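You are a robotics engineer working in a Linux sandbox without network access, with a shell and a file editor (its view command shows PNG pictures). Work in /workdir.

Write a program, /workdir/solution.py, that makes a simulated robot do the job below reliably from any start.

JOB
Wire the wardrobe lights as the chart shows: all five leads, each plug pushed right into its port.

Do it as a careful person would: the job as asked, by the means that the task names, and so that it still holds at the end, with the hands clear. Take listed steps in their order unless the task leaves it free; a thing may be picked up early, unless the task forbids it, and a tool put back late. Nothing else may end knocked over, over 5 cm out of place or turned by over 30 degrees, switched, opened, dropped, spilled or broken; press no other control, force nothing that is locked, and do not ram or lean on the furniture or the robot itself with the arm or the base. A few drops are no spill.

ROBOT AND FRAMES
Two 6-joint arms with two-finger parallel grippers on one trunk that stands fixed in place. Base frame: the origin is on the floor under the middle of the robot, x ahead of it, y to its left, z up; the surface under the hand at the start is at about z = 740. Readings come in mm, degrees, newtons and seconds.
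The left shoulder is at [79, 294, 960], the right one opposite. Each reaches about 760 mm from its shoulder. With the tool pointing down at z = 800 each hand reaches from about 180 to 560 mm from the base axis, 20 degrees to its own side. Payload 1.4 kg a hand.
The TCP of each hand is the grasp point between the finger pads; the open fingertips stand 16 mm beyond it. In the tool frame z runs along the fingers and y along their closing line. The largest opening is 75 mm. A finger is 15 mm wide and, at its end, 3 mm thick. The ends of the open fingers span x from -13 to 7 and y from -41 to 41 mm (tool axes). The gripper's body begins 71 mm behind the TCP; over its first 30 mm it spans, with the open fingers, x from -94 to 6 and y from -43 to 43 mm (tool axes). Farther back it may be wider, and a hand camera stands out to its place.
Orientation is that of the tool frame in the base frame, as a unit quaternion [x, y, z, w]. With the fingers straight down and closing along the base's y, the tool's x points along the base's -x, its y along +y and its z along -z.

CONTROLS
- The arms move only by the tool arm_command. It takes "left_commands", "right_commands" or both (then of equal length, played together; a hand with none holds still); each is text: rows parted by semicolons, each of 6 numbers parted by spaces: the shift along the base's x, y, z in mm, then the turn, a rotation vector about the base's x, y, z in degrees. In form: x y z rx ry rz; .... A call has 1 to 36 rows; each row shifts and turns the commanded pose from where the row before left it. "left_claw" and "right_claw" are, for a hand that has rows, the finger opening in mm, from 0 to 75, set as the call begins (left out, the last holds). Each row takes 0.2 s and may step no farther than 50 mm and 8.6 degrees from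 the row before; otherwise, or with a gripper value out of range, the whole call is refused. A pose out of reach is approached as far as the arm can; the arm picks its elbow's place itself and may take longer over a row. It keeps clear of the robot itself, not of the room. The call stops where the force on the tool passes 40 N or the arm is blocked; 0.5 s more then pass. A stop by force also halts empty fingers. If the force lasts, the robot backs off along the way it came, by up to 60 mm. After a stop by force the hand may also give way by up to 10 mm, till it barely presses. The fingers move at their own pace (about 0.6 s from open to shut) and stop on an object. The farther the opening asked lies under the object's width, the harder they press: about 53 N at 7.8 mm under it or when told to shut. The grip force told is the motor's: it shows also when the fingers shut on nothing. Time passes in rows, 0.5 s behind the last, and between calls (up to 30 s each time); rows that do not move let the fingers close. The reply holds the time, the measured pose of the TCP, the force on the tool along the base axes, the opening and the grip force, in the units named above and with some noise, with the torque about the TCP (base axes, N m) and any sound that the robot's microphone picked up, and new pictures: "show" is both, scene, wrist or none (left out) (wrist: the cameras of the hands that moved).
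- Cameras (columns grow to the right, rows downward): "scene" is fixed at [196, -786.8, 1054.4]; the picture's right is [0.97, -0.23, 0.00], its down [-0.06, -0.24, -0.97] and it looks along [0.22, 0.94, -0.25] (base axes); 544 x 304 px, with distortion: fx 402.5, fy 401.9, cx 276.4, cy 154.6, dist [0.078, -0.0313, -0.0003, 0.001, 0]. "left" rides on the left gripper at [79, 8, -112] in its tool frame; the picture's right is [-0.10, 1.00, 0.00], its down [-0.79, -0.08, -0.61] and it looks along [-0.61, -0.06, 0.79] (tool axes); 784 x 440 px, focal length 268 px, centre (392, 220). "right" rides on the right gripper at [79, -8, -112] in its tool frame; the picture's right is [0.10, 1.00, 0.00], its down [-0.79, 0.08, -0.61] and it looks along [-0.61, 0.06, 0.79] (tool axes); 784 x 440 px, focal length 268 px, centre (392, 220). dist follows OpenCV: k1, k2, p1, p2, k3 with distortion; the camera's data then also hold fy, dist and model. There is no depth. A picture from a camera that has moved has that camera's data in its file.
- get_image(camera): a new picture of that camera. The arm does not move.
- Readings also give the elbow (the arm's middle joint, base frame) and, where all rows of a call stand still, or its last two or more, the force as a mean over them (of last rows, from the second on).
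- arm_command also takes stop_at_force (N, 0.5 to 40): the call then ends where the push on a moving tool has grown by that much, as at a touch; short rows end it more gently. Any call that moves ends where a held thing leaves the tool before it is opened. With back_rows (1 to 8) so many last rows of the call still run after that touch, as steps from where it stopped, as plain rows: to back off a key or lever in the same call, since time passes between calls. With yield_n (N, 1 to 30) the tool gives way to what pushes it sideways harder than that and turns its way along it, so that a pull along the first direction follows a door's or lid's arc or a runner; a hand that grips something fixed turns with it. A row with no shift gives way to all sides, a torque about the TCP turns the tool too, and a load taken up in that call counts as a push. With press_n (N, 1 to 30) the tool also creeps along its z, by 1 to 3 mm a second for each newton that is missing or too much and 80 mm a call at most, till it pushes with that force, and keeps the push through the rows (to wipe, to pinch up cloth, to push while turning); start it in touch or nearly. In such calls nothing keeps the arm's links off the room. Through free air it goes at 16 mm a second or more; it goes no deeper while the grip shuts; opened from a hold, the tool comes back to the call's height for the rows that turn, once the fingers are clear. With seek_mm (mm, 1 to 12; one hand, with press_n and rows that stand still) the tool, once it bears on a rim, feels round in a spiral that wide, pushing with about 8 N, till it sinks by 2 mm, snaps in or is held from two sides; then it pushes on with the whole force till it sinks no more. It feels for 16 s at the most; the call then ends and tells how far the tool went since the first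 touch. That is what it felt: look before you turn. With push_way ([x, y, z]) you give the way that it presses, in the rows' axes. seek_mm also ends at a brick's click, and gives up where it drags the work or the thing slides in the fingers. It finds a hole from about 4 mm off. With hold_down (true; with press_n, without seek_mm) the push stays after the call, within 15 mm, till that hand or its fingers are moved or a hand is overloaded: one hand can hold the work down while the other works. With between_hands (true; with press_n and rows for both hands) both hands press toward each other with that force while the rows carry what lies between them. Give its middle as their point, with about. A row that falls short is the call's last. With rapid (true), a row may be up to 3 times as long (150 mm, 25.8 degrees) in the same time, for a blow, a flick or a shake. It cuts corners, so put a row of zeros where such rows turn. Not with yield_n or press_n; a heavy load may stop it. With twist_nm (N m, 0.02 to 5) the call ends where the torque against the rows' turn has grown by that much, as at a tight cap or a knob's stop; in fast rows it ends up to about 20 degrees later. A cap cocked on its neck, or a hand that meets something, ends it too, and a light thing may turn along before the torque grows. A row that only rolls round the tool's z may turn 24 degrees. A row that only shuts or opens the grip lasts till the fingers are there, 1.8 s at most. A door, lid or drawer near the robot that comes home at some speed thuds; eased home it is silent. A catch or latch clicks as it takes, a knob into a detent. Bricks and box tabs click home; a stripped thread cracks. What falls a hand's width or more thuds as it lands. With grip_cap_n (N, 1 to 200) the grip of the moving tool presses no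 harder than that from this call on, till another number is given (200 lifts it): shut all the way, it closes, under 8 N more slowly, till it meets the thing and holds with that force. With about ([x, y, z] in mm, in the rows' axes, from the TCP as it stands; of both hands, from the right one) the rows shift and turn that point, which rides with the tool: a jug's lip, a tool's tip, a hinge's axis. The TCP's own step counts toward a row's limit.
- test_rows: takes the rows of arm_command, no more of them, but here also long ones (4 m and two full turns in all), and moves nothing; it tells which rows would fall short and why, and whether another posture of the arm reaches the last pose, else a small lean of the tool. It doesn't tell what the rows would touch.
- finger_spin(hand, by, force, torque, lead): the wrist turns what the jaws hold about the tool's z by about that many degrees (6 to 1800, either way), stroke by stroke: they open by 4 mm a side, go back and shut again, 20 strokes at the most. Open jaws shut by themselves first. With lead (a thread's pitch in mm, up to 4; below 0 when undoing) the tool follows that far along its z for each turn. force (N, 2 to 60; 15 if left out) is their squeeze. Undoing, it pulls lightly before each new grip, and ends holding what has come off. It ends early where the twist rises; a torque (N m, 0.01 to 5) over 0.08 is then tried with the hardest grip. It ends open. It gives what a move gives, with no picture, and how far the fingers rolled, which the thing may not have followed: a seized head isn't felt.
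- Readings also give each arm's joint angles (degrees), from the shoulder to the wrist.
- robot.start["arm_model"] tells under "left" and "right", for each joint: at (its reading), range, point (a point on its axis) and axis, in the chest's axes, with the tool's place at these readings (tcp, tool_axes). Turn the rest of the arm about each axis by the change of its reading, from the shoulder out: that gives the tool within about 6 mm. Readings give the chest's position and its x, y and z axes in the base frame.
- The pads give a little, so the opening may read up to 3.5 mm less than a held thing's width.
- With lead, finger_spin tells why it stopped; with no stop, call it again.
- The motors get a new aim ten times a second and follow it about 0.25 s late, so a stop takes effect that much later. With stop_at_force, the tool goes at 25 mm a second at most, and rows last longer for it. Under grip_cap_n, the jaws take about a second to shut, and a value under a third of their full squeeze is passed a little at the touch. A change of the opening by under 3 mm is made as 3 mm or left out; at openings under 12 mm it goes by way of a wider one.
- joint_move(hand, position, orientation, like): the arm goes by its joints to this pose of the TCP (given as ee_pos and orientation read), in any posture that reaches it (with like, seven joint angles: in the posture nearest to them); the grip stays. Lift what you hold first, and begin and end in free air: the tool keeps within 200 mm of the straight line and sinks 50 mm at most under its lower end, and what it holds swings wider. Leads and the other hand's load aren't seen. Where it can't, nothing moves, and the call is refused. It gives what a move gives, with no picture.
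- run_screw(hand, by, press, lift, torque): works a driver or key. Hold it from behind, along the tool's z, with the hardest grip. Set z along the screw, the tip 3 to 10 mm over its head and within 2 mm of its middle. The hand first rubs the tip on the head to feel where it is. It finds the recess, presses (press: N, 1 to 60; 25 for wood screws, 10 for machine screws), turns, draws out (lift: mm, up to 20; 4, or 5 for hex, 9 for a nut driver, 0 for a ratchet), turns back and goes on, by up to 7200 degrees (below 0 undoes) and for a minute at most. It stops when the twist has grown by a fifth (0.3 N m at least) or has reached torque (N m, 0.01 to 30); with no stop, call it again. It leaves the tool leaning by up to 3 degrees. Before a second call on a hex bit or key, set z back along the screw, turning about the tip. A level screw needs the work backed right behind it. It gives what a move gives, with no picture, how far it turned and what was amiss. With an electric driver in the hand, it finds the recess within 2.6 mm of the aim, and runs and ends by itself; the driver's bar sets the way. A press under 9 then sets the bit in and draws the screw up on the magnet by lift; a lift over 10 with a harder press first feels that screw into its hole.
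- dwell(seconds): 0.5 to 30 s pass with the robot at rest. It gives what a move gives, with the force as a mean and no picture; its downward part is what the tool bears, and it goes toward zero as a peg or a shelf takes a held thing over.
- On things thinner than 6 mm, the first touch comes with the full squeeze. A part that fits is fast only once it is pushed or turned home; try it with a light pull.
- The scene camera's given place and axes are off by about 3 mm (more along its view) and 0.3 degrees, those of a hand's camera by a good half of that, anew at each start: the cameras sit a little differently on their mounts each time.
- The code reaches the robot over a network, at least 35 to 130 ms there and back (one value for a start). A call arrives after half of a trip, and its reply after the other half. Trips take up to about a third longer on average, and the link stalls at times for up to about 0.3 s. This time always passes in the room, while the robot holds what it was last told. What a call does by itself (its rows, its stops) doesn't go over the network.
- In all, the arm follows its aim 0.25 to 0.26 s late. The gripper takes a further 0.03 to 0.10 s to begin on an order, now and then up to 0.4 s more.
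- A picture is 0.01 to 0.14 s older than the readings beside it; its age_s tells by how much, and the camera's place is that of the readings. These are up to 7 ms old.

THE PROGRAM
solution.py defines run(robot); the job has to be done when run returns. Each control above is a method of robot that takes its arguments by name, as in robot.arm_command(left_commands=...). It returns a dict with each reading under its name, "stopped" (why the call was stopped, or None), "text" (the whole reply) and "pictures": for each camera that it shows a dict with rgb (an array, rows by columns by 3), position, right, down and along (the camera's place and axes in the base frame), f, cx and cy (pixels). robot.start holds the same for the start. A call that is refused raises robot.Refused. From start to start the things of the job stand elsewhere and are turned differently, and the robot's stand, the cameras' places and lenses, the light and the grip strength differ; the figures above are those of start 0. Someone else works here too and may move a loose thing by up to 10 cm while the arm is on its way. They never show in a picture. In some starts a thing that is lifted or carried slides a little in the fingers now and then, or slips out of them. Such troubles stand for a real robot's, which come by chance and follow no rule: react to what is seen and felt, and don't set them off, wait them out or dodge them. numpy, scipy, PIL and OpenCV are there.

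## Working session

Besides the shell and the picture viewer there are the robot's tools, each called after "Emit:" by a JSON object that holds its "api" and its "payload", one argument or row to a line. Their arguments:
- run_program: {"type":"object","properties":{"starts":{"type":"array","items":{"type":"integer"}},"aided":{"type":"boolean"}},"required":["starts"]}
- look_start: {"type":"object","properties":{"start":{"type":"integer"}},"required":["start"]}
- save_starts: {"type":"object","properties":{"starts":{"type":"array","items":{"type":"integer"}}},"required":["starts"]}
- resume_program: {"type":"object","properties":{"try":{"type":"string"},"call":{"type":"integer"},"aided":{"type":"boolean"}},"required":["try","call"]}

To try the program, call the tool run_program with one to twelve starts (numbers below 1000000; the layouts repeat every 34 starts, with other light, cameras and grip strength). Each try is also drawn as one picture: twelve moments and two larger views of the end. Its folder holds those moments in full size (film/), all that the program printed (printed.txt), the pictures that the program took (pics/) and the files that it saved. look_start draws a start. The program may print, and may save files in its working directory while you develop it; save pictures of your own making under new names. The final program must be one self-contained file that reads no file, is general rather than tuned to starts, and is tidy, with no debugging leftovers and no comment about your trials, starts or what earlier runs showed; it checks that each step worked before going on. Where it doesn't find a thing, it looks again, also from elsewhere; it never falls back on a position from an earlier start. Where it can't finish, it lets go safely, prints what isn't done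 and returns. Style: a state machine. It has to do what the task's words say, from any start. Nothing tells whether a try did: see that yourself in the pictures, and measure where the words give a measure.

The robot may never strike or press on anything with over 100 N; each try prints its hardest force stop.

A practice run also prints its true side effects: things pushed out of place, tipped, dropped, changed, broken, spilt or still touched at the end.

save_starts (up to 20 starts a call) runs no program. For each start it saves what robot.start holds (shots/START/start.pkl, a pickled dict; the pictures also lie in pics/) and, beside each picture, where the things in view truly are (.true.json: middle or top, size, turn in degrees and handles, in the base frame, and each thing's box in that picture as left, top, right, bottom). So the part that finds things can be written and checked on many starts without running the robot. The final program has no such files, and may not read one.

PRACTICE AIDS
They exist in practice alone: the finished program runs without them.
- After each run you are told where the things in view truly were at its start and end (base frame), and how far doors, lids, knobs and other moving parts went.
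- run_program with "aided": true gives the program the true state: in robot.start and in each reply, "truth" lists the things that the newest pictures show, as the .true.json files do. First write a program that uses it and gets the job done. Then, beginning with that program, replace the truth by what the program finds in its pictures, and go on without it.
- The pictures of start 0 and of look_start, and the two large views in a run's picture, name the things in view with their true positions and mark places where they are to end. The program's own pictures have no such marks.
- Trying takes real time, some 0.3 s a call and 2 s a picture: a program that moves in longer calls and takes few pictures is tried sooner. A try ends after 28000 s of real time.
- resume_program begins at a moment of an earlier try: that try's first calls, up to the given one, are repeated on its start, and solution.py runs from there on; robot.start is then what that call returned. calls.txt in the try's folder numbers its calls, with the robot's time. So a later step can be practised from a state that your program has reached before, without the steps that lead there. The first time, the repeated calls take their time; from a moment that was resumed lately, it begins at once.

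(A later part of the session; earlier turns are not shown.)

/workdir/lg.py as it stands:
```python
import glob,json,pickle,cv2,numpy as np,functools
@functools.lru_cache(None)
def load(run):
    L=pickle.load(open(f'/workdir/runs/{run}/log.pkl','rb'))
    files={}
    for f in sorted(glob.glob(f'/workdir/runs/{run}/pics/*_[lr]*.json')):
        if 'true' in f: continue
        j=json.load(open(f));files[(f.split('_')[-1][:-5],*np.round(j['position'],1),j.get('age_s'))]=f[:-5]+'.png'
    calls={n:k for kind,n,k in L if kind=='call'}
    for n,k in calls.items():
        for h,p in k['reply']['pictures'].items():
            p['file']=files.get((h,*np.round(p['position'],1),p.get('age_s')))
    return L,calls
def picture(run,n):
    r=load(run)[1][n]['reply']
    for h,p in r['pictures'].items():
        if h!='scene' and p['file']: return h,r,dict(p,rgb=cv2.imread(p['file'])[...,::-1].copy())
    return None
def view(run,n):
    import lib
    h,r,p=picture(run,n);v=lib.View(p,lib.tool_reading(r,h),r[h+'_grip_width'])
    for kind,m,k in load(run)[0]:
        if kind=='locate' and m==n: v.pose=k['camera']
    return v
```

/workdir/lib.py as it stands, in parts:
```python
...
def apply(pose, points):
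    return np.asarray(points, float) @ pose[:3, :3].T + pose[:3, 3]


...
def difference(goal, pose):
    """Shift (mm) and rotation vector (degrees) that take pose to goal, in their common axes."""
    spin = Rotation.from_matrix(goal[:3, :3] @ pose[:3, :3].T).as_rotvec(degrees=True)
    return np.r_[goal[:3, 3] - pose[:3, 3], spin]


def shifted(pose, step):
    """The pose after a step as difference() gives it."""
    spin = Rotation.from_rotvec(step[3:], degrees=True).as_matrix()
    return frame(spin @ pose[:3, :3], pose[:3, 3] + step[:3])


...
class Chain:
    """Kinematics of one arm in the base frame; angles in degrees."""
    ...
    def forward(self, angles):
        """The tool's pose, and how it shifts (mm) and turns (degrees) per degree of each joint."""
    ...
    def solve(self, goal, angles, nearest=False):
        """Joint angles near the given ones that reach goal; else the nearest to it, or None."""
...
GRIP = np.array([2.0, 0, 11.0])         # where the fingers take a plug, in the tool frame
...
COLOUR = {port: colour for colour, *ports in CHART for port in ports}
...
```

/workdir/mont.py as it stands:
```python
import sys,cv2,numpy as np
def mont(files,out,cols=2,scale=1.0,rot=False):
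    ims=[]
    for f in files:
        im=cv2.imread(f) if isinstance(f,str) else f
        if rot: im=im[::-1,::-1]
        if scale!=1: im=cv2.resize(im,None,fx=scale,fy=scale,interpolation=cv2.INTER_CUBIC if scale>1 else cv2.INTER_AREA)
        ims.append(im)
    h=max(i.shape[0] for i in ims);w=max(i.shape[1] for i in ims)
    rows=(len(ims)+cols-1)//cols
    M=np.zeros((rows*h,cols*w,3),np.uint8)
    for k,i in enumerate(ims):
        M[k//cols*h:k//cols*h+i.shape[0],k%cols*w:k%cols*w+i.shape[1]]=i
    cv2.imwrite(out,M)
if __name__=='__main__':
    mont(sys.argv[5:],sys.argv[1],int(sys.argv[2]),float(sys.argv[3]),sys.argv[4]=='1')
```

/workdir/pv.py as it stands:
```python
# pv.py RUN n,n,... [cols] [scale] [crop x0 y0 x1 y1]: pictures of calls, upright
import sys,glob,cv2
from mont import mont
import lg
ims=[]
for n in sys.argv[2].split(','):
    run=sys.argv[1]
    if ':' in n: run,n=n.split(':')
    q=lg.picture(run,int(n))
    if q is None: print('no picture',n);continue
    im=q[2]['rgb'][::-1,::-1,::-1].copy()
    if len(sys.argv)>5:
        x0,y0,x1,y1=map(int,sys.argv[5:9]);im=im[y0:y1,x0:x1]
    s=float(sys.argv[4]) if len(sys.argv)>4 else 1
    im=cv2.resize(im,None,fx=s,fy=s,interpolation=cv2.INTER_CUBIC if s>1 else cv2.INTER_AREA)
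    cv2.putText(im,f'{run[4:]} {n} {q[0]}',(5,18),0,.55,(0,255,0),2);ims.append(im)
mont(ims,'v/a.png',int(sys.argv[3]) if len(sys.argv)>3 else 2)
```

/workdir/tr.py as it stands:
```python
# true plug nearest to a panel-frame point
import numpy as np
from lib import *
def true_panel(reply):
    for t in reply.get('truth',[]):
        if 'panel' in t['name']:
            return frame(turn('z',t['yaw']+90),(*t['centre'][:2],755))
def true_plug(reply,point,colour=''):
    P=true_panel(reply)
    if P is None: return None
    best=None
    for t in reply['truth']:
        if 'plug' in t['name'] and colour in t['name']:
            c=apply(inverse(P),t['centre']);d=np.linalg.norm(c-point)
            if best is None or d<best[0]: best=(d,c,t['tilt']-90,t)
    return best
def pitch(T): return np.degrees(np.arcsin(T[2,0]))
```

```bash
cd /workdir; python3 rep.py 013_start5 135 150 | cut -c1-200; python3 rep.py 013_start11 14 29 | cut -c1-200
```

```text
 135 l t421.4 rows7 F [ 4.9  0.1 15.8] Fo [-2.2 -1.3  0.5] w 0.0 
     G [ -1.5 197.7   0.9] lag [-65.5  34.6 -31.5   7.   13.6  -0.3]
== enter SPLITTER 2
 136 r t427.0 rows25 F [-0.8 -0.4 -0.2] Fo [ 4.7 -0.2 15.8] w 9.7 
     G [55.   0.5 17.6] lag [ 0.9 -0.2  0.3  0.1 -0.3  0.2]
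     loc r 0.51 G [54.9  0.5 17.4] jump [-0.1  0.  -0.2] [-0.1 -0.1 -0. ] cpu 0.1
     tip [83.   0.1 -0.7] refit [83.  -0.   0.2] 0.87 rot [-0.2  0.3 -0.3] drot [ 0.  -1.8 -0. ]
 137 r t434.4 rows34 F [-9.4 -0.5 -4.2] Fo [ 5.1  0.2 15.4] w 9.7 
     G [67.5  0.1 18.6] lag [ 72.9  12.5  37.4   3.7 -15.5  -2.3]
     loc r 0.51 G [64.4  0.7 17.7] jump [-3.1  0.6 -1. ] [-0.2  0.5  0.3] cpu 0.1
     tip [92.5  0.3 -0.3] refit [92.2  0.2  1. ] 0.88 rot [ 0.   0.  -0.1] drot [ 0.  -2.3 -0.1]
== enter SPLITTER 2
 138 r t441.9 rows34 F [-0.3 -0.7 -0.2] Fo [ 4.8 -0.1 16.2] w 9.7 
     G [54.7  0.7 19.3] lag [ 1.2 -0.3  0.6  0.2 -0.2 -0.1]
     loc r 0.51 G [55.1 -0.3 19.5] jump [ 0.4 -1.   0.2] [ 0.  -0.  -0.2] cpu 0.1
     tip [83.1 -0.7  1.4] refit [83.3 -0.8  2.1] 0.84 rot [-0.1  0.2 -0.1] drot [-0.  -1.9  0. ]
 139 r t449.3 rows34 F [-10.1  -0.8  -4.2] Fo [ 5.2  0.3 14.8] w 9.7 
     G [68.1 -0.9 18.9] lag [ 72.3  13.5  37.1   3.6 -15.6  -2.3]
     loc r 0.53 G [64.4  0.4 17.8] jump [-3.7  1.3 -1.1] [-0.2  0.6  0.5] cpu 0.1
     tip [92.4  0.1 -0.3] refit [91.7  0.   1.3] 0.9 rot [-0.   0.2 -0. ] drot [ 0.  -2.  -0.3]
== enter SPLITTER 2
 140 r t456.8 rows34 F [-0.7 -0.6 -0.3] Fo [ 4.7  0.2 15.8] w 9.7 
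     G [56.1 -0.2 15.6] lag [-0.2  0.5  0.4  0.  -0.2  0. ]
     loc r 0.51 G [56.   0.3 15.3] jump [-0.   0.5 -0.3] [-0.1 -0.   0.1] cpu 0.1
     tip [84.1  0.  -2.8] refit [83.3 -0.  -1.4] 0.86 rot [-0.1  0.2  0.1] drot [ 0.  -1.7 -0.3]
 141 r t464.2 rows34 F [-10.4  -1.4  -4.1] Fo [ 5.2 -0.  15. ] w 9.7 
     G [68.3 -0.4 18. ] lag [ 72.1  12.9  38.    3.8 -15.5  -2.3]
     loc r 0.51 G [64.9  0.8 17.1] jump [-3.4  1.2 -0.9] [-0.1  0.5  0.3] cpu 0.1
     tip [93.   0.5 -0.8] refit [92.8  0.3  0.8] 0.89 rot [-0.1  0.  -0.1] drot [ 0.  -3.  -0.1]
== push SPLITTER 2
 142 r t467.9 rows15 F [-3.8  0.1  0.2] Fo [ 5.   0.2 16.1] w 9.7 
     G [67.7  0.5 16.8] lag [24.6  3.7  9.7  1.  -5.2 -0.8]
     loc r 0.51 G [69.4  0.4 17.7] jump [ 1.7 -0.1  0.9] [ 0.1 -0.3 -0.2] cpu 0.1
     tip [97.4  0.1 -0.5] refit [96.4  0.   0.8] 0.85 rot [ 0.2  0.5 -0.1] drot [ 0.  -2.  -0.3]
 143 l t469.9 rows7 F [ 5.7  1.2 17.9] Fo [-3.7 -0.3 -0.5] w 0.0 
     G [ -3.6 199.1   0. ] lag [-80.2  41.2 -34.8   8.7  16.5  -0.8]
 144 r t473.5 rows15 F [-2.7  0.1  0.9] Fo [ 5.7  1.  19.8] w 9.7 
     G [69.4  0.3 17.9] lag [23.   3.9  8.6  0.9 -4.9 -0.6]
     loc r 0.5 G [69.5  0.3 17.9] jump [ 0.1 -0.1 -0.1] [0. 0. 0.] cpu 0.1
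     tip [97.5 -0.1 -0.4] refit [96.3 -0.1  0.8] 0.85 rot [ 0.2  0.6 -0. ] drot [ 0.  -1.6 -0.4]
 145 l t475.5 rows7 F [ 7.5  0.3 21.3] Fo [-2.1  0.3 -0.2] w 0.0 
     G [ -3.9 199.4  -0.2] lag [-88.1  45.9 -36.5   9.4  18.1  -0.5]
 146 r t479.1 rows15 F [-4.5 -0.4 -0.4] Fo [ 7.1  0.7 21.5] w 9.7 
     G [69.5  0.2 17.8] lag [22.9  4.   8.6  0.9 -5.1 -0.7]
     loc r 0.52 G [69.2  0.7 18. ] jump [-0.2  0.4  0.1] [ 0. -0.  0.] cpu 0.1
     tip [97.3  0.4 -0.3] refit [97.   0.4  0.7] 0.84 rot [0.2 0.7 0.1] drot [ 0.  -2.4 -0. ]
== release SPLITTER 2
 147 r t480.3 rows3 F [-1.9 -0.6 -0. ] Fo [ 6.8  1.  21.7] w 9.7 
     G [68.1  1.6 17.5] lag [ 1.2 -0.9  0.3 -0.1 -0.2 -0. ]
 148 r t481.9 rows4 F [-1.9 -0.6 -0.3] Fo [ 7.3  0.7 21.2] w 23.8 
     G [68.2  1.7 18.6] lag [ 1.  -1.  -0.8  0.  -0.3 -0.1]
 149 r t483.6 rows6 F [-0.1 -0.5 -1.4] Fo [ 7.4  0.7 20.9] w 23.8 
     G [61.  -0.3 46.3] lag [ 3.   2.   7.2  0.4 -0.9 -0.2]
     loc r 0.52 G [62.4 -2.4 45.8] jump [ 1.4 -2.1 -0.5] [-0.  -0.3 -0.3] cpu 0.1
     released {'tip': array([97.2,  0.1,  0.1]), 'share': np.float32(0.91), 'sounds': ''}
== withdraw SPLITTER 2
 150 l t486.1 rows9 F [-0.4 -0.4 -1.3] Fo [-0.  -0.  -1.5] w 0.0 
     G [  4.9 197.7  63.7] lag [ 1.   1.8  6.1 -0.4 -0.5 -0.4]
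== survey SPLITTER 2
 14 r t47.0 rows25 F [-0.2 -0.2  0. ] Fo [ 5.8  0.2 16.5] w 9.6 
     G [53.1 39.1 13.1] lag [ 1.6  0.6  2.8  0.2 -0.4  0.1]
     loc r 0.62 G [53.2 37.8 12.8] jump [ 0.  -1.3 -0.3] [ 0.1  0.2 -0.2] cpu 0.1
     tip [82.3 -2.1 -3.5] refit [83.  -2.1 -3.2] 0.89 rot [-0.1  0.7 -0.3] drot [-0.  -1.   0.2]
 15 r t52.4 rows23 F [-1.2 -0.6 -0.6] Fo [ 5.1  0.7 16.3] w 9.6 
     G [53.9 38.4 12.5] lag [ 0.8  1.3  3.4  0.  -0.3 -0.1]
     loc r 0.61 G [53.9 38.4 12.5] jump [-0.   0.  -0.1] [-0.1 -0.1  0. ] cpu 0.1
     tip [83.1 -1.2 -3.6] refit [84.1 -1.3 -3.5] 0.89 rot [-0.1  0.2  0.1] drot [-0.  -1.5  0.3]
 16 r t57.7 rows23 F [ 0.7 -0.3 -0.1] Fo [ 5.2  0.7 16.1] w 9.6 
     G [54.8 40.1 16.4] lag [ 0.  -0.3 -0.4 -0.1  0.2 -0.2]
     loc r 0.6 G [55.2 39.7 16.3] jump [ 0.3 -0.4 -0.1] [ 0.1  0.  -0. ] cpu 0.1
     tip [84.3 -0.   0.4] refit [84.5 -0.   0.5] 0.88 rot [ 0.2 -0.2  0.1] drot [-0.  -0.6  0. ]
 17 r t65.2 rows34 F [-13.6  -2.5  -2.4] Fo [ 5.4 -0.3 15.1] w 9.6 
     G [69.2 36.3 18.7] lag [ 63.5   4.1  39.    3.8 -14.4  -3. ]
     loc r 0.6 G [65.6 40.3 16.9] jump [-3.6  4.  -1.8] [0.2 0.4 0.5] cpu 0.1
     tip [94.8  0.6  1. ] refit [95.5  0.5  0.2] 0.91 rot [-0.2 -0.1  0.1] drot [0.  0.7 0. ]
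== push SPLITTER 1
 18 r t69.0 rows15 F [-0.5  2.2  0.6] Fo [ 4.6  1.1 17.6] w 9.6 
     G [65.6 41.6 16.4] lag [23.7 -1.2  9.3  1.2 -5.2 -1.1]
     loc r 0.59 G [66.8 40.4 17.4] jump [ 1.2 -1.2  1. ] [-0.1 -0.4 -0.3] cpu 0.1
     tip [96.   0.7  1. ] refit [97.   0.6 -0.2] 0.91 rot [-0.3  0.8  0. ] drot [0.  0.9 0.2]
 19 l t71.6 rows7 F [ 7.2  1.2 20.2] Fo [-0.4  2.3 -0.2] w 0.0 ['stopped in row 7 (left hand): the arm was blocked (hand on something outside); the commanded pose is now the measured one']
 20 l t72.7 rows2 F [-0.1  0.9  1.9] Fo [-0.9  0.5  0.7] w 0.0 
     G [-32.8 184.1   8.5] lag [ 0.1  0.3 -0.3  0.1 -0.   0. ]
 21 r t76.3 rows15 F [-2.3  1.1  1.1] Fo [-0.8  1.3  2.9] w 9.6 
     G [73.2 40.  18.2] lag [16.4  0.5  7.5  0.6 -3.9 -0.7]
     loc r 0.61 G [67.5 40.3 18.4] jump [-5.7  0.3  0.2] [0.1 0.  0.1] cpu 0.1
     tip [96.7  0.5  2.6] refit [97.1  0.5 -0.4] 0.91 rot [ 0.4 -0.1 -0.1] drot [0.  3.9 0.1]
 22 l t78.9 rows7 F [ 5.3  2.3 23. ] Fo [-1.2  1.3 -0.2] w 0.0 ['stopped in row 7 (left hand): the arm was blocked (hand on something outside); the commanded pose is now the measured one']
 23 l t80.0 rows2 F [-0.9  1.7  3.1] Fo [-0.7  0.3  0.3] w 0.0 
     G [-31.8 183.8   8.1] lag [ 0.   0.5 -0.4 -0.  -0.1  0. ]
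 24 r t83.6 rows15 F [-3.8 -0.9  0.1] Fo [-1.3  1.7  4.5] w 9.6 
     G [78.8 40.9 20.3] lag [11.  -0.3  5.5 -0.  -2.7 -0.4]
     loc r 0.6 G [66.9 40.6 19.8] jump [-11.8  -0.3  -0.5] [0.  0.  0.2] cpu 0.1
     tip [96.1  0.7  4.5] refit [97.3  0.7 -0.6] 0.91 rot [ 0.9 -1.4 -0.3] drot [0.  7.5 0.2]
== release SPLITTER 1
 25 r t84.9 rows3 F [-1.1 -0.7  0.1] Fo [-1.   1.7  3.9] w 9.6 
     G [65.8 42.  19.4] lag [ 1.  -1.3  0.2  0.  -0.1 -0.1]
 26 r t86.5 rows4 F [-2.  -1.  -0.3] Fo [-0.8  1.6  3.2] w 23.6 
     G [65.8 42.  19.3] lag [ 1.  -1.3  0.3  0.  -0.1 -0.1]
 27 r t88.2 rows5 F [-0.1 -0.7 -1.6] Fo [-0.8  1.4  2.2] w 23.6 
     G [59.3 39.3 43. ] lag [ 2.3  2.6 11.2  0.6 -0.9  0.1]
     loc r 0.65 G [60.7 37.  43. ] jump [ 1.4 -2.3 -0. ] [-0.1 -0.2 -0.4] cpu 0.1
     released {'tip': array([93.8,  0.2,  0.1]), 'share': np.float32(0.9), 'sounds': ''}
== withdraw SPLITTER 1
 28 l t90.1 rows6 F [-0.2  0.2 -1.3] Fo [-0.1 -0.4 -0.9] w 0.0 
     G [-37.8 190.2  62.1] lag [15.2 -5.5 15.8 -2.  -3.4  0.2]
== survey SPLITTER 1
 29 l t92.3 rows8 F [-3.5  2.2 -1.5] Fo [-0.1 -0.3 -1. ] w 0.0 
     G [-79.4 202.  198. ] lag [-2.3  2.9 -7.3  0.6  1.3  0.7]
```

```bash
cd /workdir; python3 pv.py 013_start5 148,199,204,207,013_start11:18,013_start11:26 3 2 260 110 520 310
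```

```text
no picture 148
no picture 26
```

View /workdir/v/a.png

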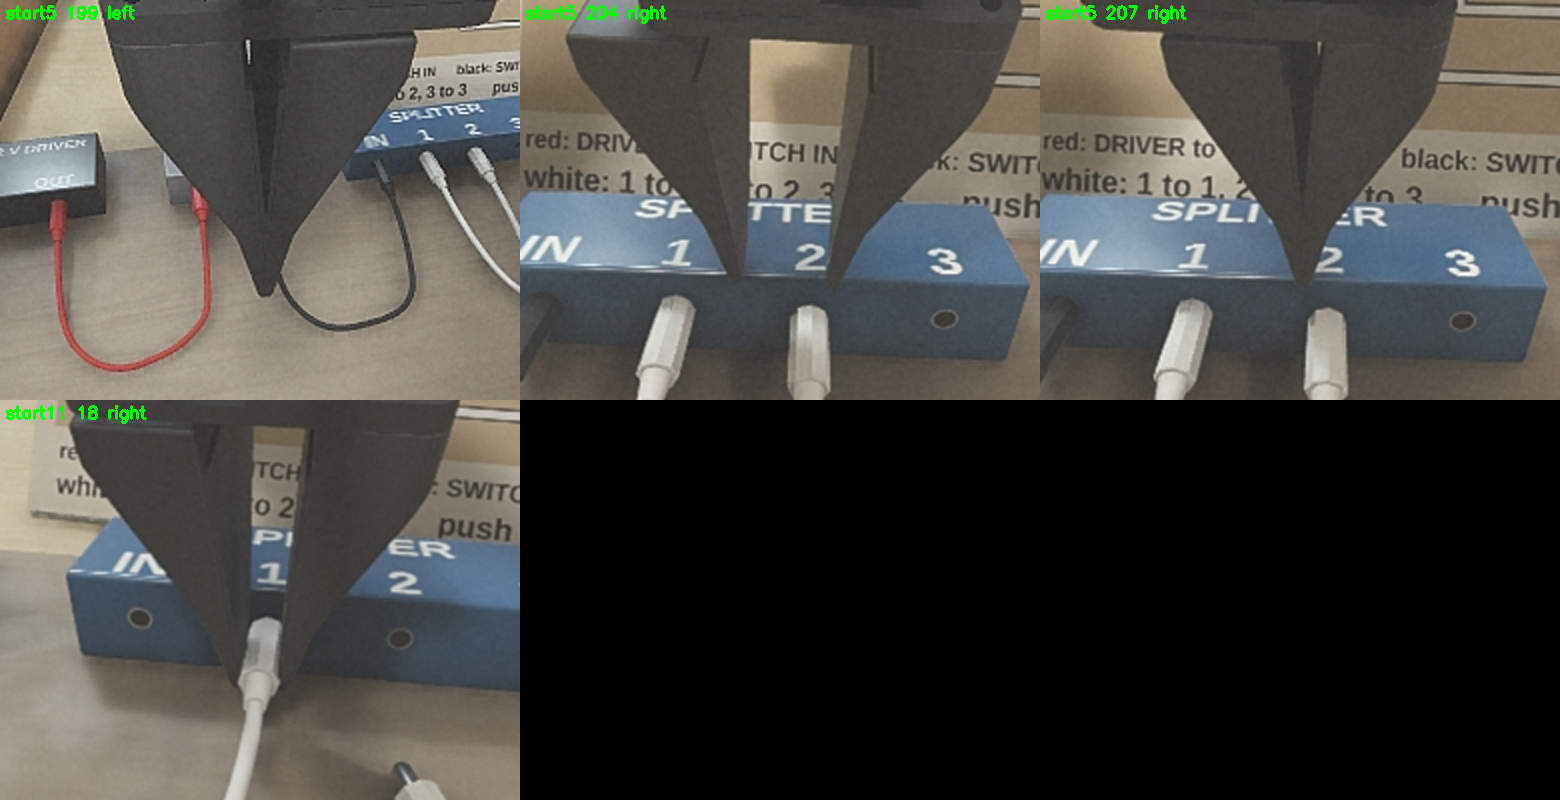

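```bash
cd /workdir; cat > t18.py <<'E'
import pickle,glob,sys,numpy as np
from lib import *
np.set_printoptions(suppress=True,linewidth=220,precision=2)
ALL=[]
for d in sorted(glob.glob('runs/013_*')):
    L=pickle.load(open(d+'/log.pkl','rb'));st=''
    start=L[0][2]['reply'];ch={h:Chain(start,h) for h in('left','right')}
    D={'left':[],'right':[]}
    for kind,n,k in L:
        if kind=='state': st=k['name']
        if kind=='call': r=k['reply']
        if kind=='play' and k['ok'] and st in('enter','brace'):
            h=k['hand'];lag=difference(k['aim'],k['reading'])
            if np.linalg.norm(lag[:3])<40: continue
            c=ch[h];q=np.array(r[h+'_joint angles'])[c.moving]
            q=c.solve(k['reading'],q,True);qc=c.solve(k['aim'],q,True)
            J=c.forward(q)[1];F=np.array(r.get(h+'_mean force',r[h+'_force']));T=np.array(r[h+'_torque'])
            tau=-(np.degrees(J[:3].T@F)/1000+J[3:].T@T)
            D[h].append(np.r_[qc-q,tau,st=='enter',F])
    for h in D:
        A=np.array(D[h])
        if len(A)<4: continue
        K=(A[:,:6]*A[:,6:12]).sum(0)/(A[:,:6]**2).sum(0)
        E=A[A[:,12]==1]
        print(d[5:],h[0],len(A),'K',K,'res',(A[:,6:12]-K*A[:,:6]).std(0),'F',E[:,13:].mean(0).round(1), 'dq',E[:,:6].mean(0).round(1))
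E
python3 t18.py
```

```text
013_start10 l 14 K [1.19 1.78 1.39 0.23 0.19 0.16] res [0.33 0.79 0.6  0.31 0.08 0.04] F [-11.    1.8  -2.7] dq [ -0.5  -1.2  -3.5 -11.9   1.6  -0.1]
013_start10 r 14 K [1.3  1.56 1.49 0.24 0.19 0.19] res [0.17 1.04 0.84 0.35 0.08 0.05] F [-11.5   1.   -2.9] dq [ -1.4  -1.   -2.8 -11.    3.3  -0.2]
013_start11 l 10 K [1.3  1.55 1.37 0.22 0.2  0.17] res [0.29 0.9  1.02 0.32 0.08 0.05] F [-12.    1.7  -2.3] dq [ -1.2  -1.2  -2.6 -11.6   2.5  -0.1]
013_start11 r 12 K [1.31 1.83 1.5  0.27 0.2  0.17] res [0.15 0.41 0.66 0.47 0.05 0.06] F [-13.8  -1.2  -1.9] dq [ -0.2  -0.8  -2.9 -11.4   0.6  -0. ]
013_start14 l 7 K [1.18 1.76 1.52 0.26 0.19 0.15] res [0.27 0.51 0.62 0.3  0.06 0.05] F [-12.4   1.8  -2.6] dq [ -1.4  -1.   -2.8 -11.    3.   -0. ]
013_start14 r 8 K [1.19 2.15 1.34 0.26 0.18 0.07] res [0.15 0.67 1.2  0.61 0.04 0.06] F [-12.   -0.4  -2.8] dq [ -0.3  -1.1  -3.1 -11.1   0.9   0. ]
013_start2 l 15 K [1.21 1.75 1.39 0.23 0.19 0.14] res [0.21 0.53 0.62 0.3  0.09 0.06] F [-10.9   1.1  -3.1] dq [ -1.   -1.1  -3.4 -11.3   3.   -0.1]
013_start2 r 14 K [1.34 1.44 1.44 0.24 0.19 0.21] res [0.17 0.62 0.41 0.18 0.07 0.06] F [-11.3  -0.7  -3. ] dq [ -0.2  -1.1  -3.3 -10.9   0.5  -0.1]
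013_start3 l 10 K [1.26 1.6  1.33 0.23 0.19 0.14] res [0.2  0.86 0.54 0.18 0.04 0.05] F [-11.    0.3  -2.1] dq [ -1.3  -0.8  -3.2 -10.5   3.7  -0.1]
013_start3 r 13 K [1.3  1.5  1.34 0.23 0.19 0.15] res [0.21 0.6  0.38 0.27 0.05 0.04] F [-10.7  -1.2  -3. ] dq [  0.1  -1.1  -3.3 -11.2   0.    0.1]
013_start32 l 16 K [1.31 1.54 1.39 0.24 0.19 0.12] res [0.17 0.61 0.42 0.14 0.06 0.04] F [-10.4   0.   -3.5] dq [ -0.7  -0.9  -3.6 -11.1   2.2  -0.1]
013_start32 r 14 K [1.27 1.55 1.36 0.22 0.2  0.15] res [0.12 0.62 0.39 0.26 0.05 0.04] F [-10.4  -1.   -3.6] dq [ -1.   -1.   -3.4 -11.    2.8  -0.1]
013_start4 l 13 K [1.22 1.77 1.39 0.24 0.19 0.1 ] res [0.3  0.43 0.52 0.32 0.11 0.04] F [-11.3   1.3  -3.2] dq [ -0.7  -1.   -3.6 -11.5   2.   -0.1]
013_start4 r 14 K [1.31 1.64 1.36 0.23 0.19 0.2 ] res [0.16 0.82 0.61 0.23 0.06 0.04] F [-11.   -0.3  -2.9] dq [ -0.7  -0.9  -3.5 -11.    1.4  -0.1]
013_start5 l 9 K [1.3  1.49 1.36 0.22 0.19 0.15] res [0.18 0.64 0.22 0.14 0.04 0.04] F [-10.9   0.2  -3.3] dq [ -1.5  -1.   -3.3 -10.    4.9  -0.2]
013_start5 r 15 K [1.16 1.67 1.42 0.23 0.19 0.11] res [0.15 0.34 0.44 0.25 0.03 0.05] F [-10.5  -1.1  -3.6] dq [ -0.5  -1.1  -3.4 -11.1   1.3  -0.1]
013_start6 l 9 K [1.15 1.61 1.4  0.23 0.18 0.11] res [0.2  0.85 0.61 0.28 0.04 0.06] F [-11.    1.2  -3. ] dq [ -1.2  -1.1  -3.1 -11.    3.   -0.1]
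013_start6 r 11 K [1.34 1.46 1.44 0.23 0.2  0.19] res [0.22 0.82 0.39 0.18 0.07 0.05] F [-11.7  -0.7  -2.7] dq [ -0.3  -1.   -3.3 -11.2   0.8  -0. ]
013_start7 l 13 K [1.17 1.78 1.47 0.24 0.17 0.12] res [0.15 0.7  0.61 0.52 0.06 0.05] F [-11.4   1.7  -2.9] dq [ -0.   -1.1  -3.2 -11.4   0.    0. ]
013_start7 r 8 K [1.22 1.39 1.39 0.22 0.19 0.19] res [0.19 0.95 0.42 0.3  0.06 0.06] F [-11.1   0.6  -3.1] dq [ -1.6  -0.9  -3.1 -10.1   3.6  -0.1]
013_start8 l 8 K [1.29 1.39 1.44 0.22 0.2  0.16] res [0.13 0.93 0.58 0.19 0.07 0.05] F [-11.8   1.3  -2.7] dq [ -1.2  -1.1  -3.1 -11.1   2.8  -0. ]
013_start8 r 12 K [1.24 1.61 1.54 0.24 0.19 0.21] res [0.11 0.5  0.56 0.35 0.03 0.06] F [-11.3  -0.8  -2.6] dq [ -0.3  -1.2  -2.9 -11.4   0.6  -0. ]
013_start9 l 14 K [1.22 1.68 1.55 0.24 0.2  0.11] res [0.23 0.51 0.67 0.3  0.08 0.06] F [-11.3   1.8  -3.4] dq [ -0.7  -1.4  -3.2 -11.9   2.   -0. ]
013_start9 r 11 K [1.32 1.76 1.47 0.24 0.2  0.14] res [0.2  0.49 0.45 0.28 0.06 0.05] F [-10.8   0.4  -3.3] dq [ -1.1  -0.9  -3.2 -10.7   2.6  -0.1]
```

```bash
cd /workdir; cat > t16.py <<'E'
import pickle,glob,numpy as np
from lib import *
np.set_printoptions(suppress=True,linewidth=220,precision=1)
rows=[]
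for d in sorted(glob.glob('runs/01[123]_*')):
    L=pickle.load(open(d+'/log.pkl','rb'));st='';last={}
    start=L[0][2]['reply'];ch={h:Chain(start,h) for h in('left','right')}
    for i,(kind,n,k) in enumerate(L):
        if kind=='state': st=k['name']
        if kind=='play': last[k['hand']]=k
        if kind=='call' and st in('brace','push'):
            a=k['args'];h='left' if 'left_commands' in a else 'right'
            R=np.array([[float(v) for v in r.split()] for r in a[h+'_commands'].split(';')])
            if len(R)==7 and h in last and apply(last[h]['pose'],GRIP)[2]<12:
                aim=last[h]['aim']
                for r in R: aim=shifted(aim,r)
                c=ch[h];rd=last[h]['reading'];q=c.solve(rd,c.middle,True);qc=c.solve(aim,q,True)
                lead=difference(aim,rd);r=k['reply']
                rows.append((np.linalg.norm(lead[:3]),d[5:],n,h[0],st,bool(r['stopped']),qc-q,qc,np.array(r[h+'_mean force']) if h+'_mean force' in r else None,np.linalg.norm(lead[3:])))
rows.sort(key=lambda r:r[0])
for r in rows:
    if 118<r[0]<140: print(r[1],r[2],r[3],r[4],'BLOCK' if r[5] else '     ',round(r[0],1),round(r[9],1),r[6],r[7].round(),r[8])
E
python3 t16.py | cut -c1-170
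```

```text
Traceback (most recent call last):
  File "/workdir/t16.py", line 13, in <module>
    R=np.array([[float(v) for v in r.split()] for r in a[h+'_commands'].split(';')])
                                                       ~^^^^^^^^^^^^^^^
KeyError: 'right_commands'
```

```bash
cd /workdir; sed -i "s/if kind=='call' and st in('brace','push'):/if kind=='call' and k['name']=='arm_command' and st in('brace','push'):/" t16.py; python3 t16.py | cut -c1-170
```

```text
013_start9 13 l brace       121.4 22.6 [ 0.9  5.2  4.9 12.3 -2.9  0.6] [ 32.  36. 126.  13.  90.   5.] [ 3.2  0.9 19.2]
013_start5 13 l brace       121.7 22.6 [ 1.2  5.2  4.8 12.3 -2.8  0.6] [ 33.  36. 127.  11.  86.   4.] [ 3.8  1.2 18.9]
013_start4 112 r push       121.9 21.5 [ 2.5  6.8  5.3  8.7 -4.7  1.3] [47. 54. 91. 38. 84.  2.] [ 7.8 -1.6 22.2]
013_start8 202 l brace       123.6 22.1 [ 1.9  5.6  4.6 11.2 -4.5  1.1] [ 48.  43. 113.  14.  86.   4.] [ 7.3  0.3 13.4]
013_start7 33 r brace       124.3 22.9 [ 1.5  5.3  4.8 12.4 -4.   1.1] [ 41.  36. 125.   9.  87.  -1.] [ 5.2 -0.4 16.1]
013_start3 34 r brace       124.4 23.3 [ 0.6  5.2  5.  13.1 -1.5  0.3] [ 22.  34. 131.  11.  88.   2.] [ 3.1 -0.8 19.4]
013_start10 287 r brace       124.7 22.3 [ 1.9  5.6  4.6 11.4 -4.3  1.1] [ 50.  43. 113.  14.  85.   1.] [ 5.9 -0.9 15.6]
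013_start2 217 l brace       124.9 23.2 [ 1.2  5.2  4.9 12.9 -3.2  0.8] [ 31.  34. 129.   8.  87.   3.] [ 1.4  3.9 21.6]
013_start10 33 r brace BLOCK 125.0 23.2 [ 1.2  5.2  4.9 12.8 -3.1  0.8] [ 32.  35. 128.   9.  86.   1.] [ 4.6  0.2 15.3]
013_start7 13 r brace       125.1 23.3 [ 1.2  5.2  4.9 12.9 -3.4  1. ] [ 33.  34. 128.   9.  87.  -1.] [ 5.  -0.1 15.7]
013_start2 236 l brace       125.4 21.6 [ 2.3  6.   4.5 10.2 -4.7  1.2] [57. 52. 96. 22. 85.  3.] [ 3.7  3.7 20. ]
013_start6 52 r brace       125.6 23.1 [ 1.4  5.4  4.8 12.5 -3.9  1.1] [ 40.  37. 124.  10.  87.  -1.] [ 5.9 -1.1 17. ]
013_start5 74 r brace       125.6 22.8 [ 1.5  5.6  4.8 12.  -3.5  0.8] [ 45.  41. 117.  14.  85.   3.] [ 5.7 -0.3 16.2]
013_start6 92 r brace       126.0 23.1 [ 1.5  5.4  4.8 12.4 -4.1  1.1] [ 43.  38. 122.  10.  87.  -0.] [ 4.7  0.2 16.8]
013_start8 55 r brace       126.6 23.5 [ 1.2  5.3  4.9 13.  -3.   0.8] [ 35.  35. 128.   9.  86.   0.] [ 5.1 -0.8 18. ]
013_start14 116 r brace       126.8 23.5 [ 1.2  5.3  4.9 13.  -3.1  0.8] [ 32.  35. 127.   9.  86.   1.] [ 0.7 -3.1 22.5]
013_start10 113 r brace       126.8 22.1 [ 2.2  5.9  4.6 10.9 -4.5  1.2] [ 48.  48. 104.  17.  84.   1.] [ 4.  -3.9 21.5]
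013_start32 74 r brace BLOCK 127.0 21.7 [ 2.2  6.2  4.6 10.2 -4.7  1.2] [58. 56. 90. 27. 86.  3.] [ 5.5 -0.4 15.7]
013_start11 173 l brace       127.3 23.0 [ 1.7  5.6  4.8 12.  -4.2  1.1] [ 46.  42. 115.  14.  87.   2.] [ 3.2  1.6 17.5]
013_start7 52 r brace       127.7 22.5 [ 2.1  5.8  4.6 11.3 -4.9  1.3] [ 55.  46. 108.  16.  86.  -1.] [ 5.2 -1.2 16.3]
013_start4 250 l brace       127.9 23.5 [ 1.2  5.5  5.  12.8 -2.9  0.6] [ 32.  39. 121.  13.  88.   3.] [ 3.3  2.  19.8]
013_start6 179 l brace       128.1 23.4 [ 1.4  5.5  4.9 12.7 -3.1  0.8] [ 34.  39. 120.  12.  85.   2.] [ 0.7  2.6 22.8]
013_start9 144 l brace BLOCK 128.1 22.3 [ 1.9  6.3  4.8 10.7 -4.2  0.9] [55. 56. 90. 29. 88.  6.] [ 5.  -0.3 16.4]
013_start14 60 r brace BLOCK 129.5 24.2 [ 0.8  5.2  5.1 13.7 -2.1  0.5] [ 25.  33. 131.   8.  87.   2.] [ 5.2 -0.6 16.2]
013_start8 13 l brace       129.8 24.0 [ 1.1  5.4  5.  13.3 -3.   0.7] [ 32.  36. 126.  10.  89.   4.] [ 3.7  1.  18.4]
013_start9 73 r brace BLOCK 129.9 23.3 [ 1.8  5.7  4.8 12.2 -3.6  0.7] [ 46.  43. 113.  13.  84.   6.] [ 6.   0.9 14.5]
013_start3 74 r brace       130.3 22.7 [ 1.9  6.3  4.8 11.1 -3.9  1. ] [52. 54. 93. 27. 85.  3.] [ 5.2 -0.7 16.9]
013_start5 181 l brace BLOCK 130.6 20.6 [ 2.9  6.9  4.4  8.4 -4.9  1. ] [64. 78. 46. 49. 86. 11.] [ 5.5  2.4 16.6]
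013_start4 184 l brace BLOCK 130.8 24.4 [ 0.5  5.3  5.1 13.9 -1.4  0.3] [ 22.  34. 131.   9.  89.   2.] [ 5.4 -0.8 15.9]
013_start11 106 r brace       131.0 24.0 [ 1.5  5.4  4.9 13.3 -3.9  1.1] [ 41.  36. 126.   7.  87.  -1.] [ 3.6 -1.  18.1]
013_start4 114 r push       131.2 23.5 [ 2.5  7.5  5.4  9.8 -5.6  1.5] [48. 55. 91. 38. 84.  2.] [ 7.8 -2.4 24.2]
013_start11 13 l brace       131.5 24.0 [ 1.3  5.6  5.  13.1 -3.5  0.9] [ 36.  40. 120.  12.  88.   1.] [ 5.3  0.3 16.6]
013_start6 71 r brace       131.5 22.5 [ 2.2  6.2  4.7 10.9 -5.   1.3] [58. 53. 95. 23. 86. -0.] [ 5.7 -1.3 16.6]
013_start10 234 l brace       131.6 24.2 [ 0.8  5.6  5.1 13.3 -1.7  0.5] [ 26.  40. 120.  14.  87.  -0.] [ 1.4  3.9 25.9]
013_start32 103 r brace       131.8 22.4 [ 2.2  6.4  4.7 10.7 -4.6  1.2] [58. 57. 89. 26. 86.  2.] [ 3.9 -3.8 20.1]
013_start4 35 r brace       132.0 24.5 [ 1.1  5.3  5.1 13.9 -2.7  0.7] [ 29.  33. 130.   7.  87.   1.] [ 4.3  0.  17.1]
013_start2 99 r brace       132.1 22.8 [ 2.2  6.2  4.7 11.2 -4.8  1.4] [59. 51. 97. 21. 85. -3.] [ 6.  -0.5 15.6]
013_start14 160 l brace       132.6 23.7 [ 1.7  5.8  4.9 12.5 -3.9  1. ] [ 49.  44. 112.  14.  86.   2.] [ 3.8  1.8 19.7]
013_start8 74 r brace       132.8 23.3 [ 1.9  6.1  4.8 11.9 -4.1  1.1] [ 50.  49. 103.  19.  85.   0.] [ 5.3 -0.8 17.2]
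013_start4 13 r brace       133.2 24.8 [ 0.8  5.3  5.2 14.3 -2.1  0.6] [ 22.  32. 132.   6.  87.   0.] [ 3.9  0.6 18.2]
013_start5 242 l brace BLOCK 134.0 21.6 [ 2.7  6.8  4.6  9.3 -4.8  1.1] [57. 70. 62. 40. 86.  8.] [ 5.4  0.7 15.9]
013_start9 100 r brace       134.0 23.6 [ 1.9  6.   4.9 12.3 -3.5  0.7] [ 44.  47. 107.  16.  83.   6.] [ 3.9 -3.2 20.4]
013_start14 13 l brace BLOCK 134.3 24.2 [ 1.5  5.9  5.  12.9 -3.5  0.9] [ 40.  44. 113.  14.  86.   2.] [ 5.6  0.9 16.7]
013_start7 212 l brace       134.5 24.9 [ 0.5  5.6  5.3 14.  -1.2  0.3] [ 23.  38. 124.  12.  89.   1.] [ 2.  -0.3 22.6]
013_start7 100 r brace BLOCK 134.7 22.5 [ 2.5  6.4  4.6 10.6 -5.2  1.4] [56. 57. 87. 25. 86.  1.] [ 6.7 -0.4 15.8]
013_start11 140 l brace       134.7 22.9 [ 2.2  6.4  4.8 11.1 -4.8  1.2] [59. 56. 89. 26. 86.  1.] [ 5.4  0.7 16.7]
013_start11 221 l brace       134.8 23.2 [ 2.1  6.3  4.8 11.3 -4.5  1.3] [45. 54. 93. 24. 85. -2.] [ 2.9  4.5 19.9]
013_start10 83 r brace BLOCK 135.4 22.5 [ 2.5  6.6  4.7 10.4 -4.6  1.2] [58. 61. 80. 29. 84.  2.] [ 4.7 -2.8 18.7]
013_start11 85 r brace       135.5 23.8 [ 2.1  5.9  4.8 12.4 -4.8  1.3] [ 54.  45. 109.  13.  86.  -1.] [ 4.2 -3.2 19.1]
013_start11 63 r brace BLOCK 136.2 25.0 [ 1.1  5.6  5.2 14.  -3.   0.8] [ 31.  38. 123.  10.  88.  -0.] [ 4.2 -0.  16.9]
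013_start2 282 l brace BLOCK 136.2 20.9 [ 3.   7.   4.4  8.4 -5.9  1.2] [63. 78. 46. 45. 90. 14.] [ 2.7  6.  17.8]
013_start14 82 r brace BLOCK 136.3 24.2 [ 1.6  6.1  5.  12.7 -3.5  0.9] [ 40.  48. 106.  18.  86.   2.] [ 4.7 -0.3 16.2]
013_start5 162 l brace BLOCK 138.2 22.0 [ 2.8  7.1  4.6  9.5 -4.7  1. ] [63. 78. 47. 47. 85.  7.] [ 4.4  1.  15.2]
013_start9 185 l brace BLOCK 138.3 22.6 [ 2.4  7.1  4.7 10.1 -4.7  1.1] [61. 77. 50. 49. 88.  6.] [ 1.8  6.4 20.9]
013_start8 176 l brace BLOCK 139.0 21.9 [ 2.9  7.1  4.6  9.3 -5.3  1.1] [65. 78. 47. 47. 88. 11.] [ 3.8  4.5 17.5]
013_start10 188 l brace BLOCK 139.0 23.8 [ 1.9  6.7  5.  11.7 -3.5  1. ] [58. 61. 81. 32. 84. -0.] [ 4.9  0.4 16.8]
```

```bash
cd /workdir; cat > t19.py <<'E'
import pickle,glob,sys,numpy as np
from tr import *
np.set_printoptions(suppress=True,linewidth=220,precision=0)
for d in sorted(glob.glob('runs/01[123]_*')):
    L=pickle.load(open(d+'/log.pkl','rb'));st='';port=None;prev={};out=''
    for kind,n,k in L:
        if kind=='state': st=k['name'];port=k['port']
        if kind=='call' and 'truth' in k['reply']:
            T=k['reply']['truth']
            for name in set(t['name'] for t in T):
                if 'lead' in name: continue
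                P=np.array([t['centre'] for t in T if t['name']==name])
                full=len(P)==(6 if 'white' in name else 2 if 'plug' in name else 1)
                if not full: continue
                if name in prev and not(port and COLOUR[port] in name and st not in('approach','grasp')) :
                    mv=np.linalg.norm(P-prev[name][0],axis=1)
                    if mv.max()>8 and prev[name][1] not in ('push',) and st!='push': out+=f' {name[:5]}@{prev[name][2]}-{n}{st[:3]}{(P-prev[name][0])[mv.argmax()]}'
                prev[name]=(P,st,n)
            if st=='push': prev={}
    print(d[5:],out[:330])
E
python3 t19.py; ls runs/013_start4; grep -il "someone\|moved by\|slip" runs/013*/*.txt
```

```text
011_start0 
012_start0 
012_start1 
012_start14 
013_start10  black@96-97wit[-12.   0.   0.] red b@100-101app[ -38.  -17. -118.]
013_start11 
013_start14  red b@100-101gra[ -4.   3. -10.]
013_start2 
013_start3 
013_start32 
013_start4  red b@94-95app[ -27.  -13. -140.]
013_start5 
013_start6 
013_start7 
013_start8 
013_start9  white@224-225gra[-13.  -5. -19.]
calls.txt
film
film.png
log.pkl
pics
printed.txt
solution.py
```

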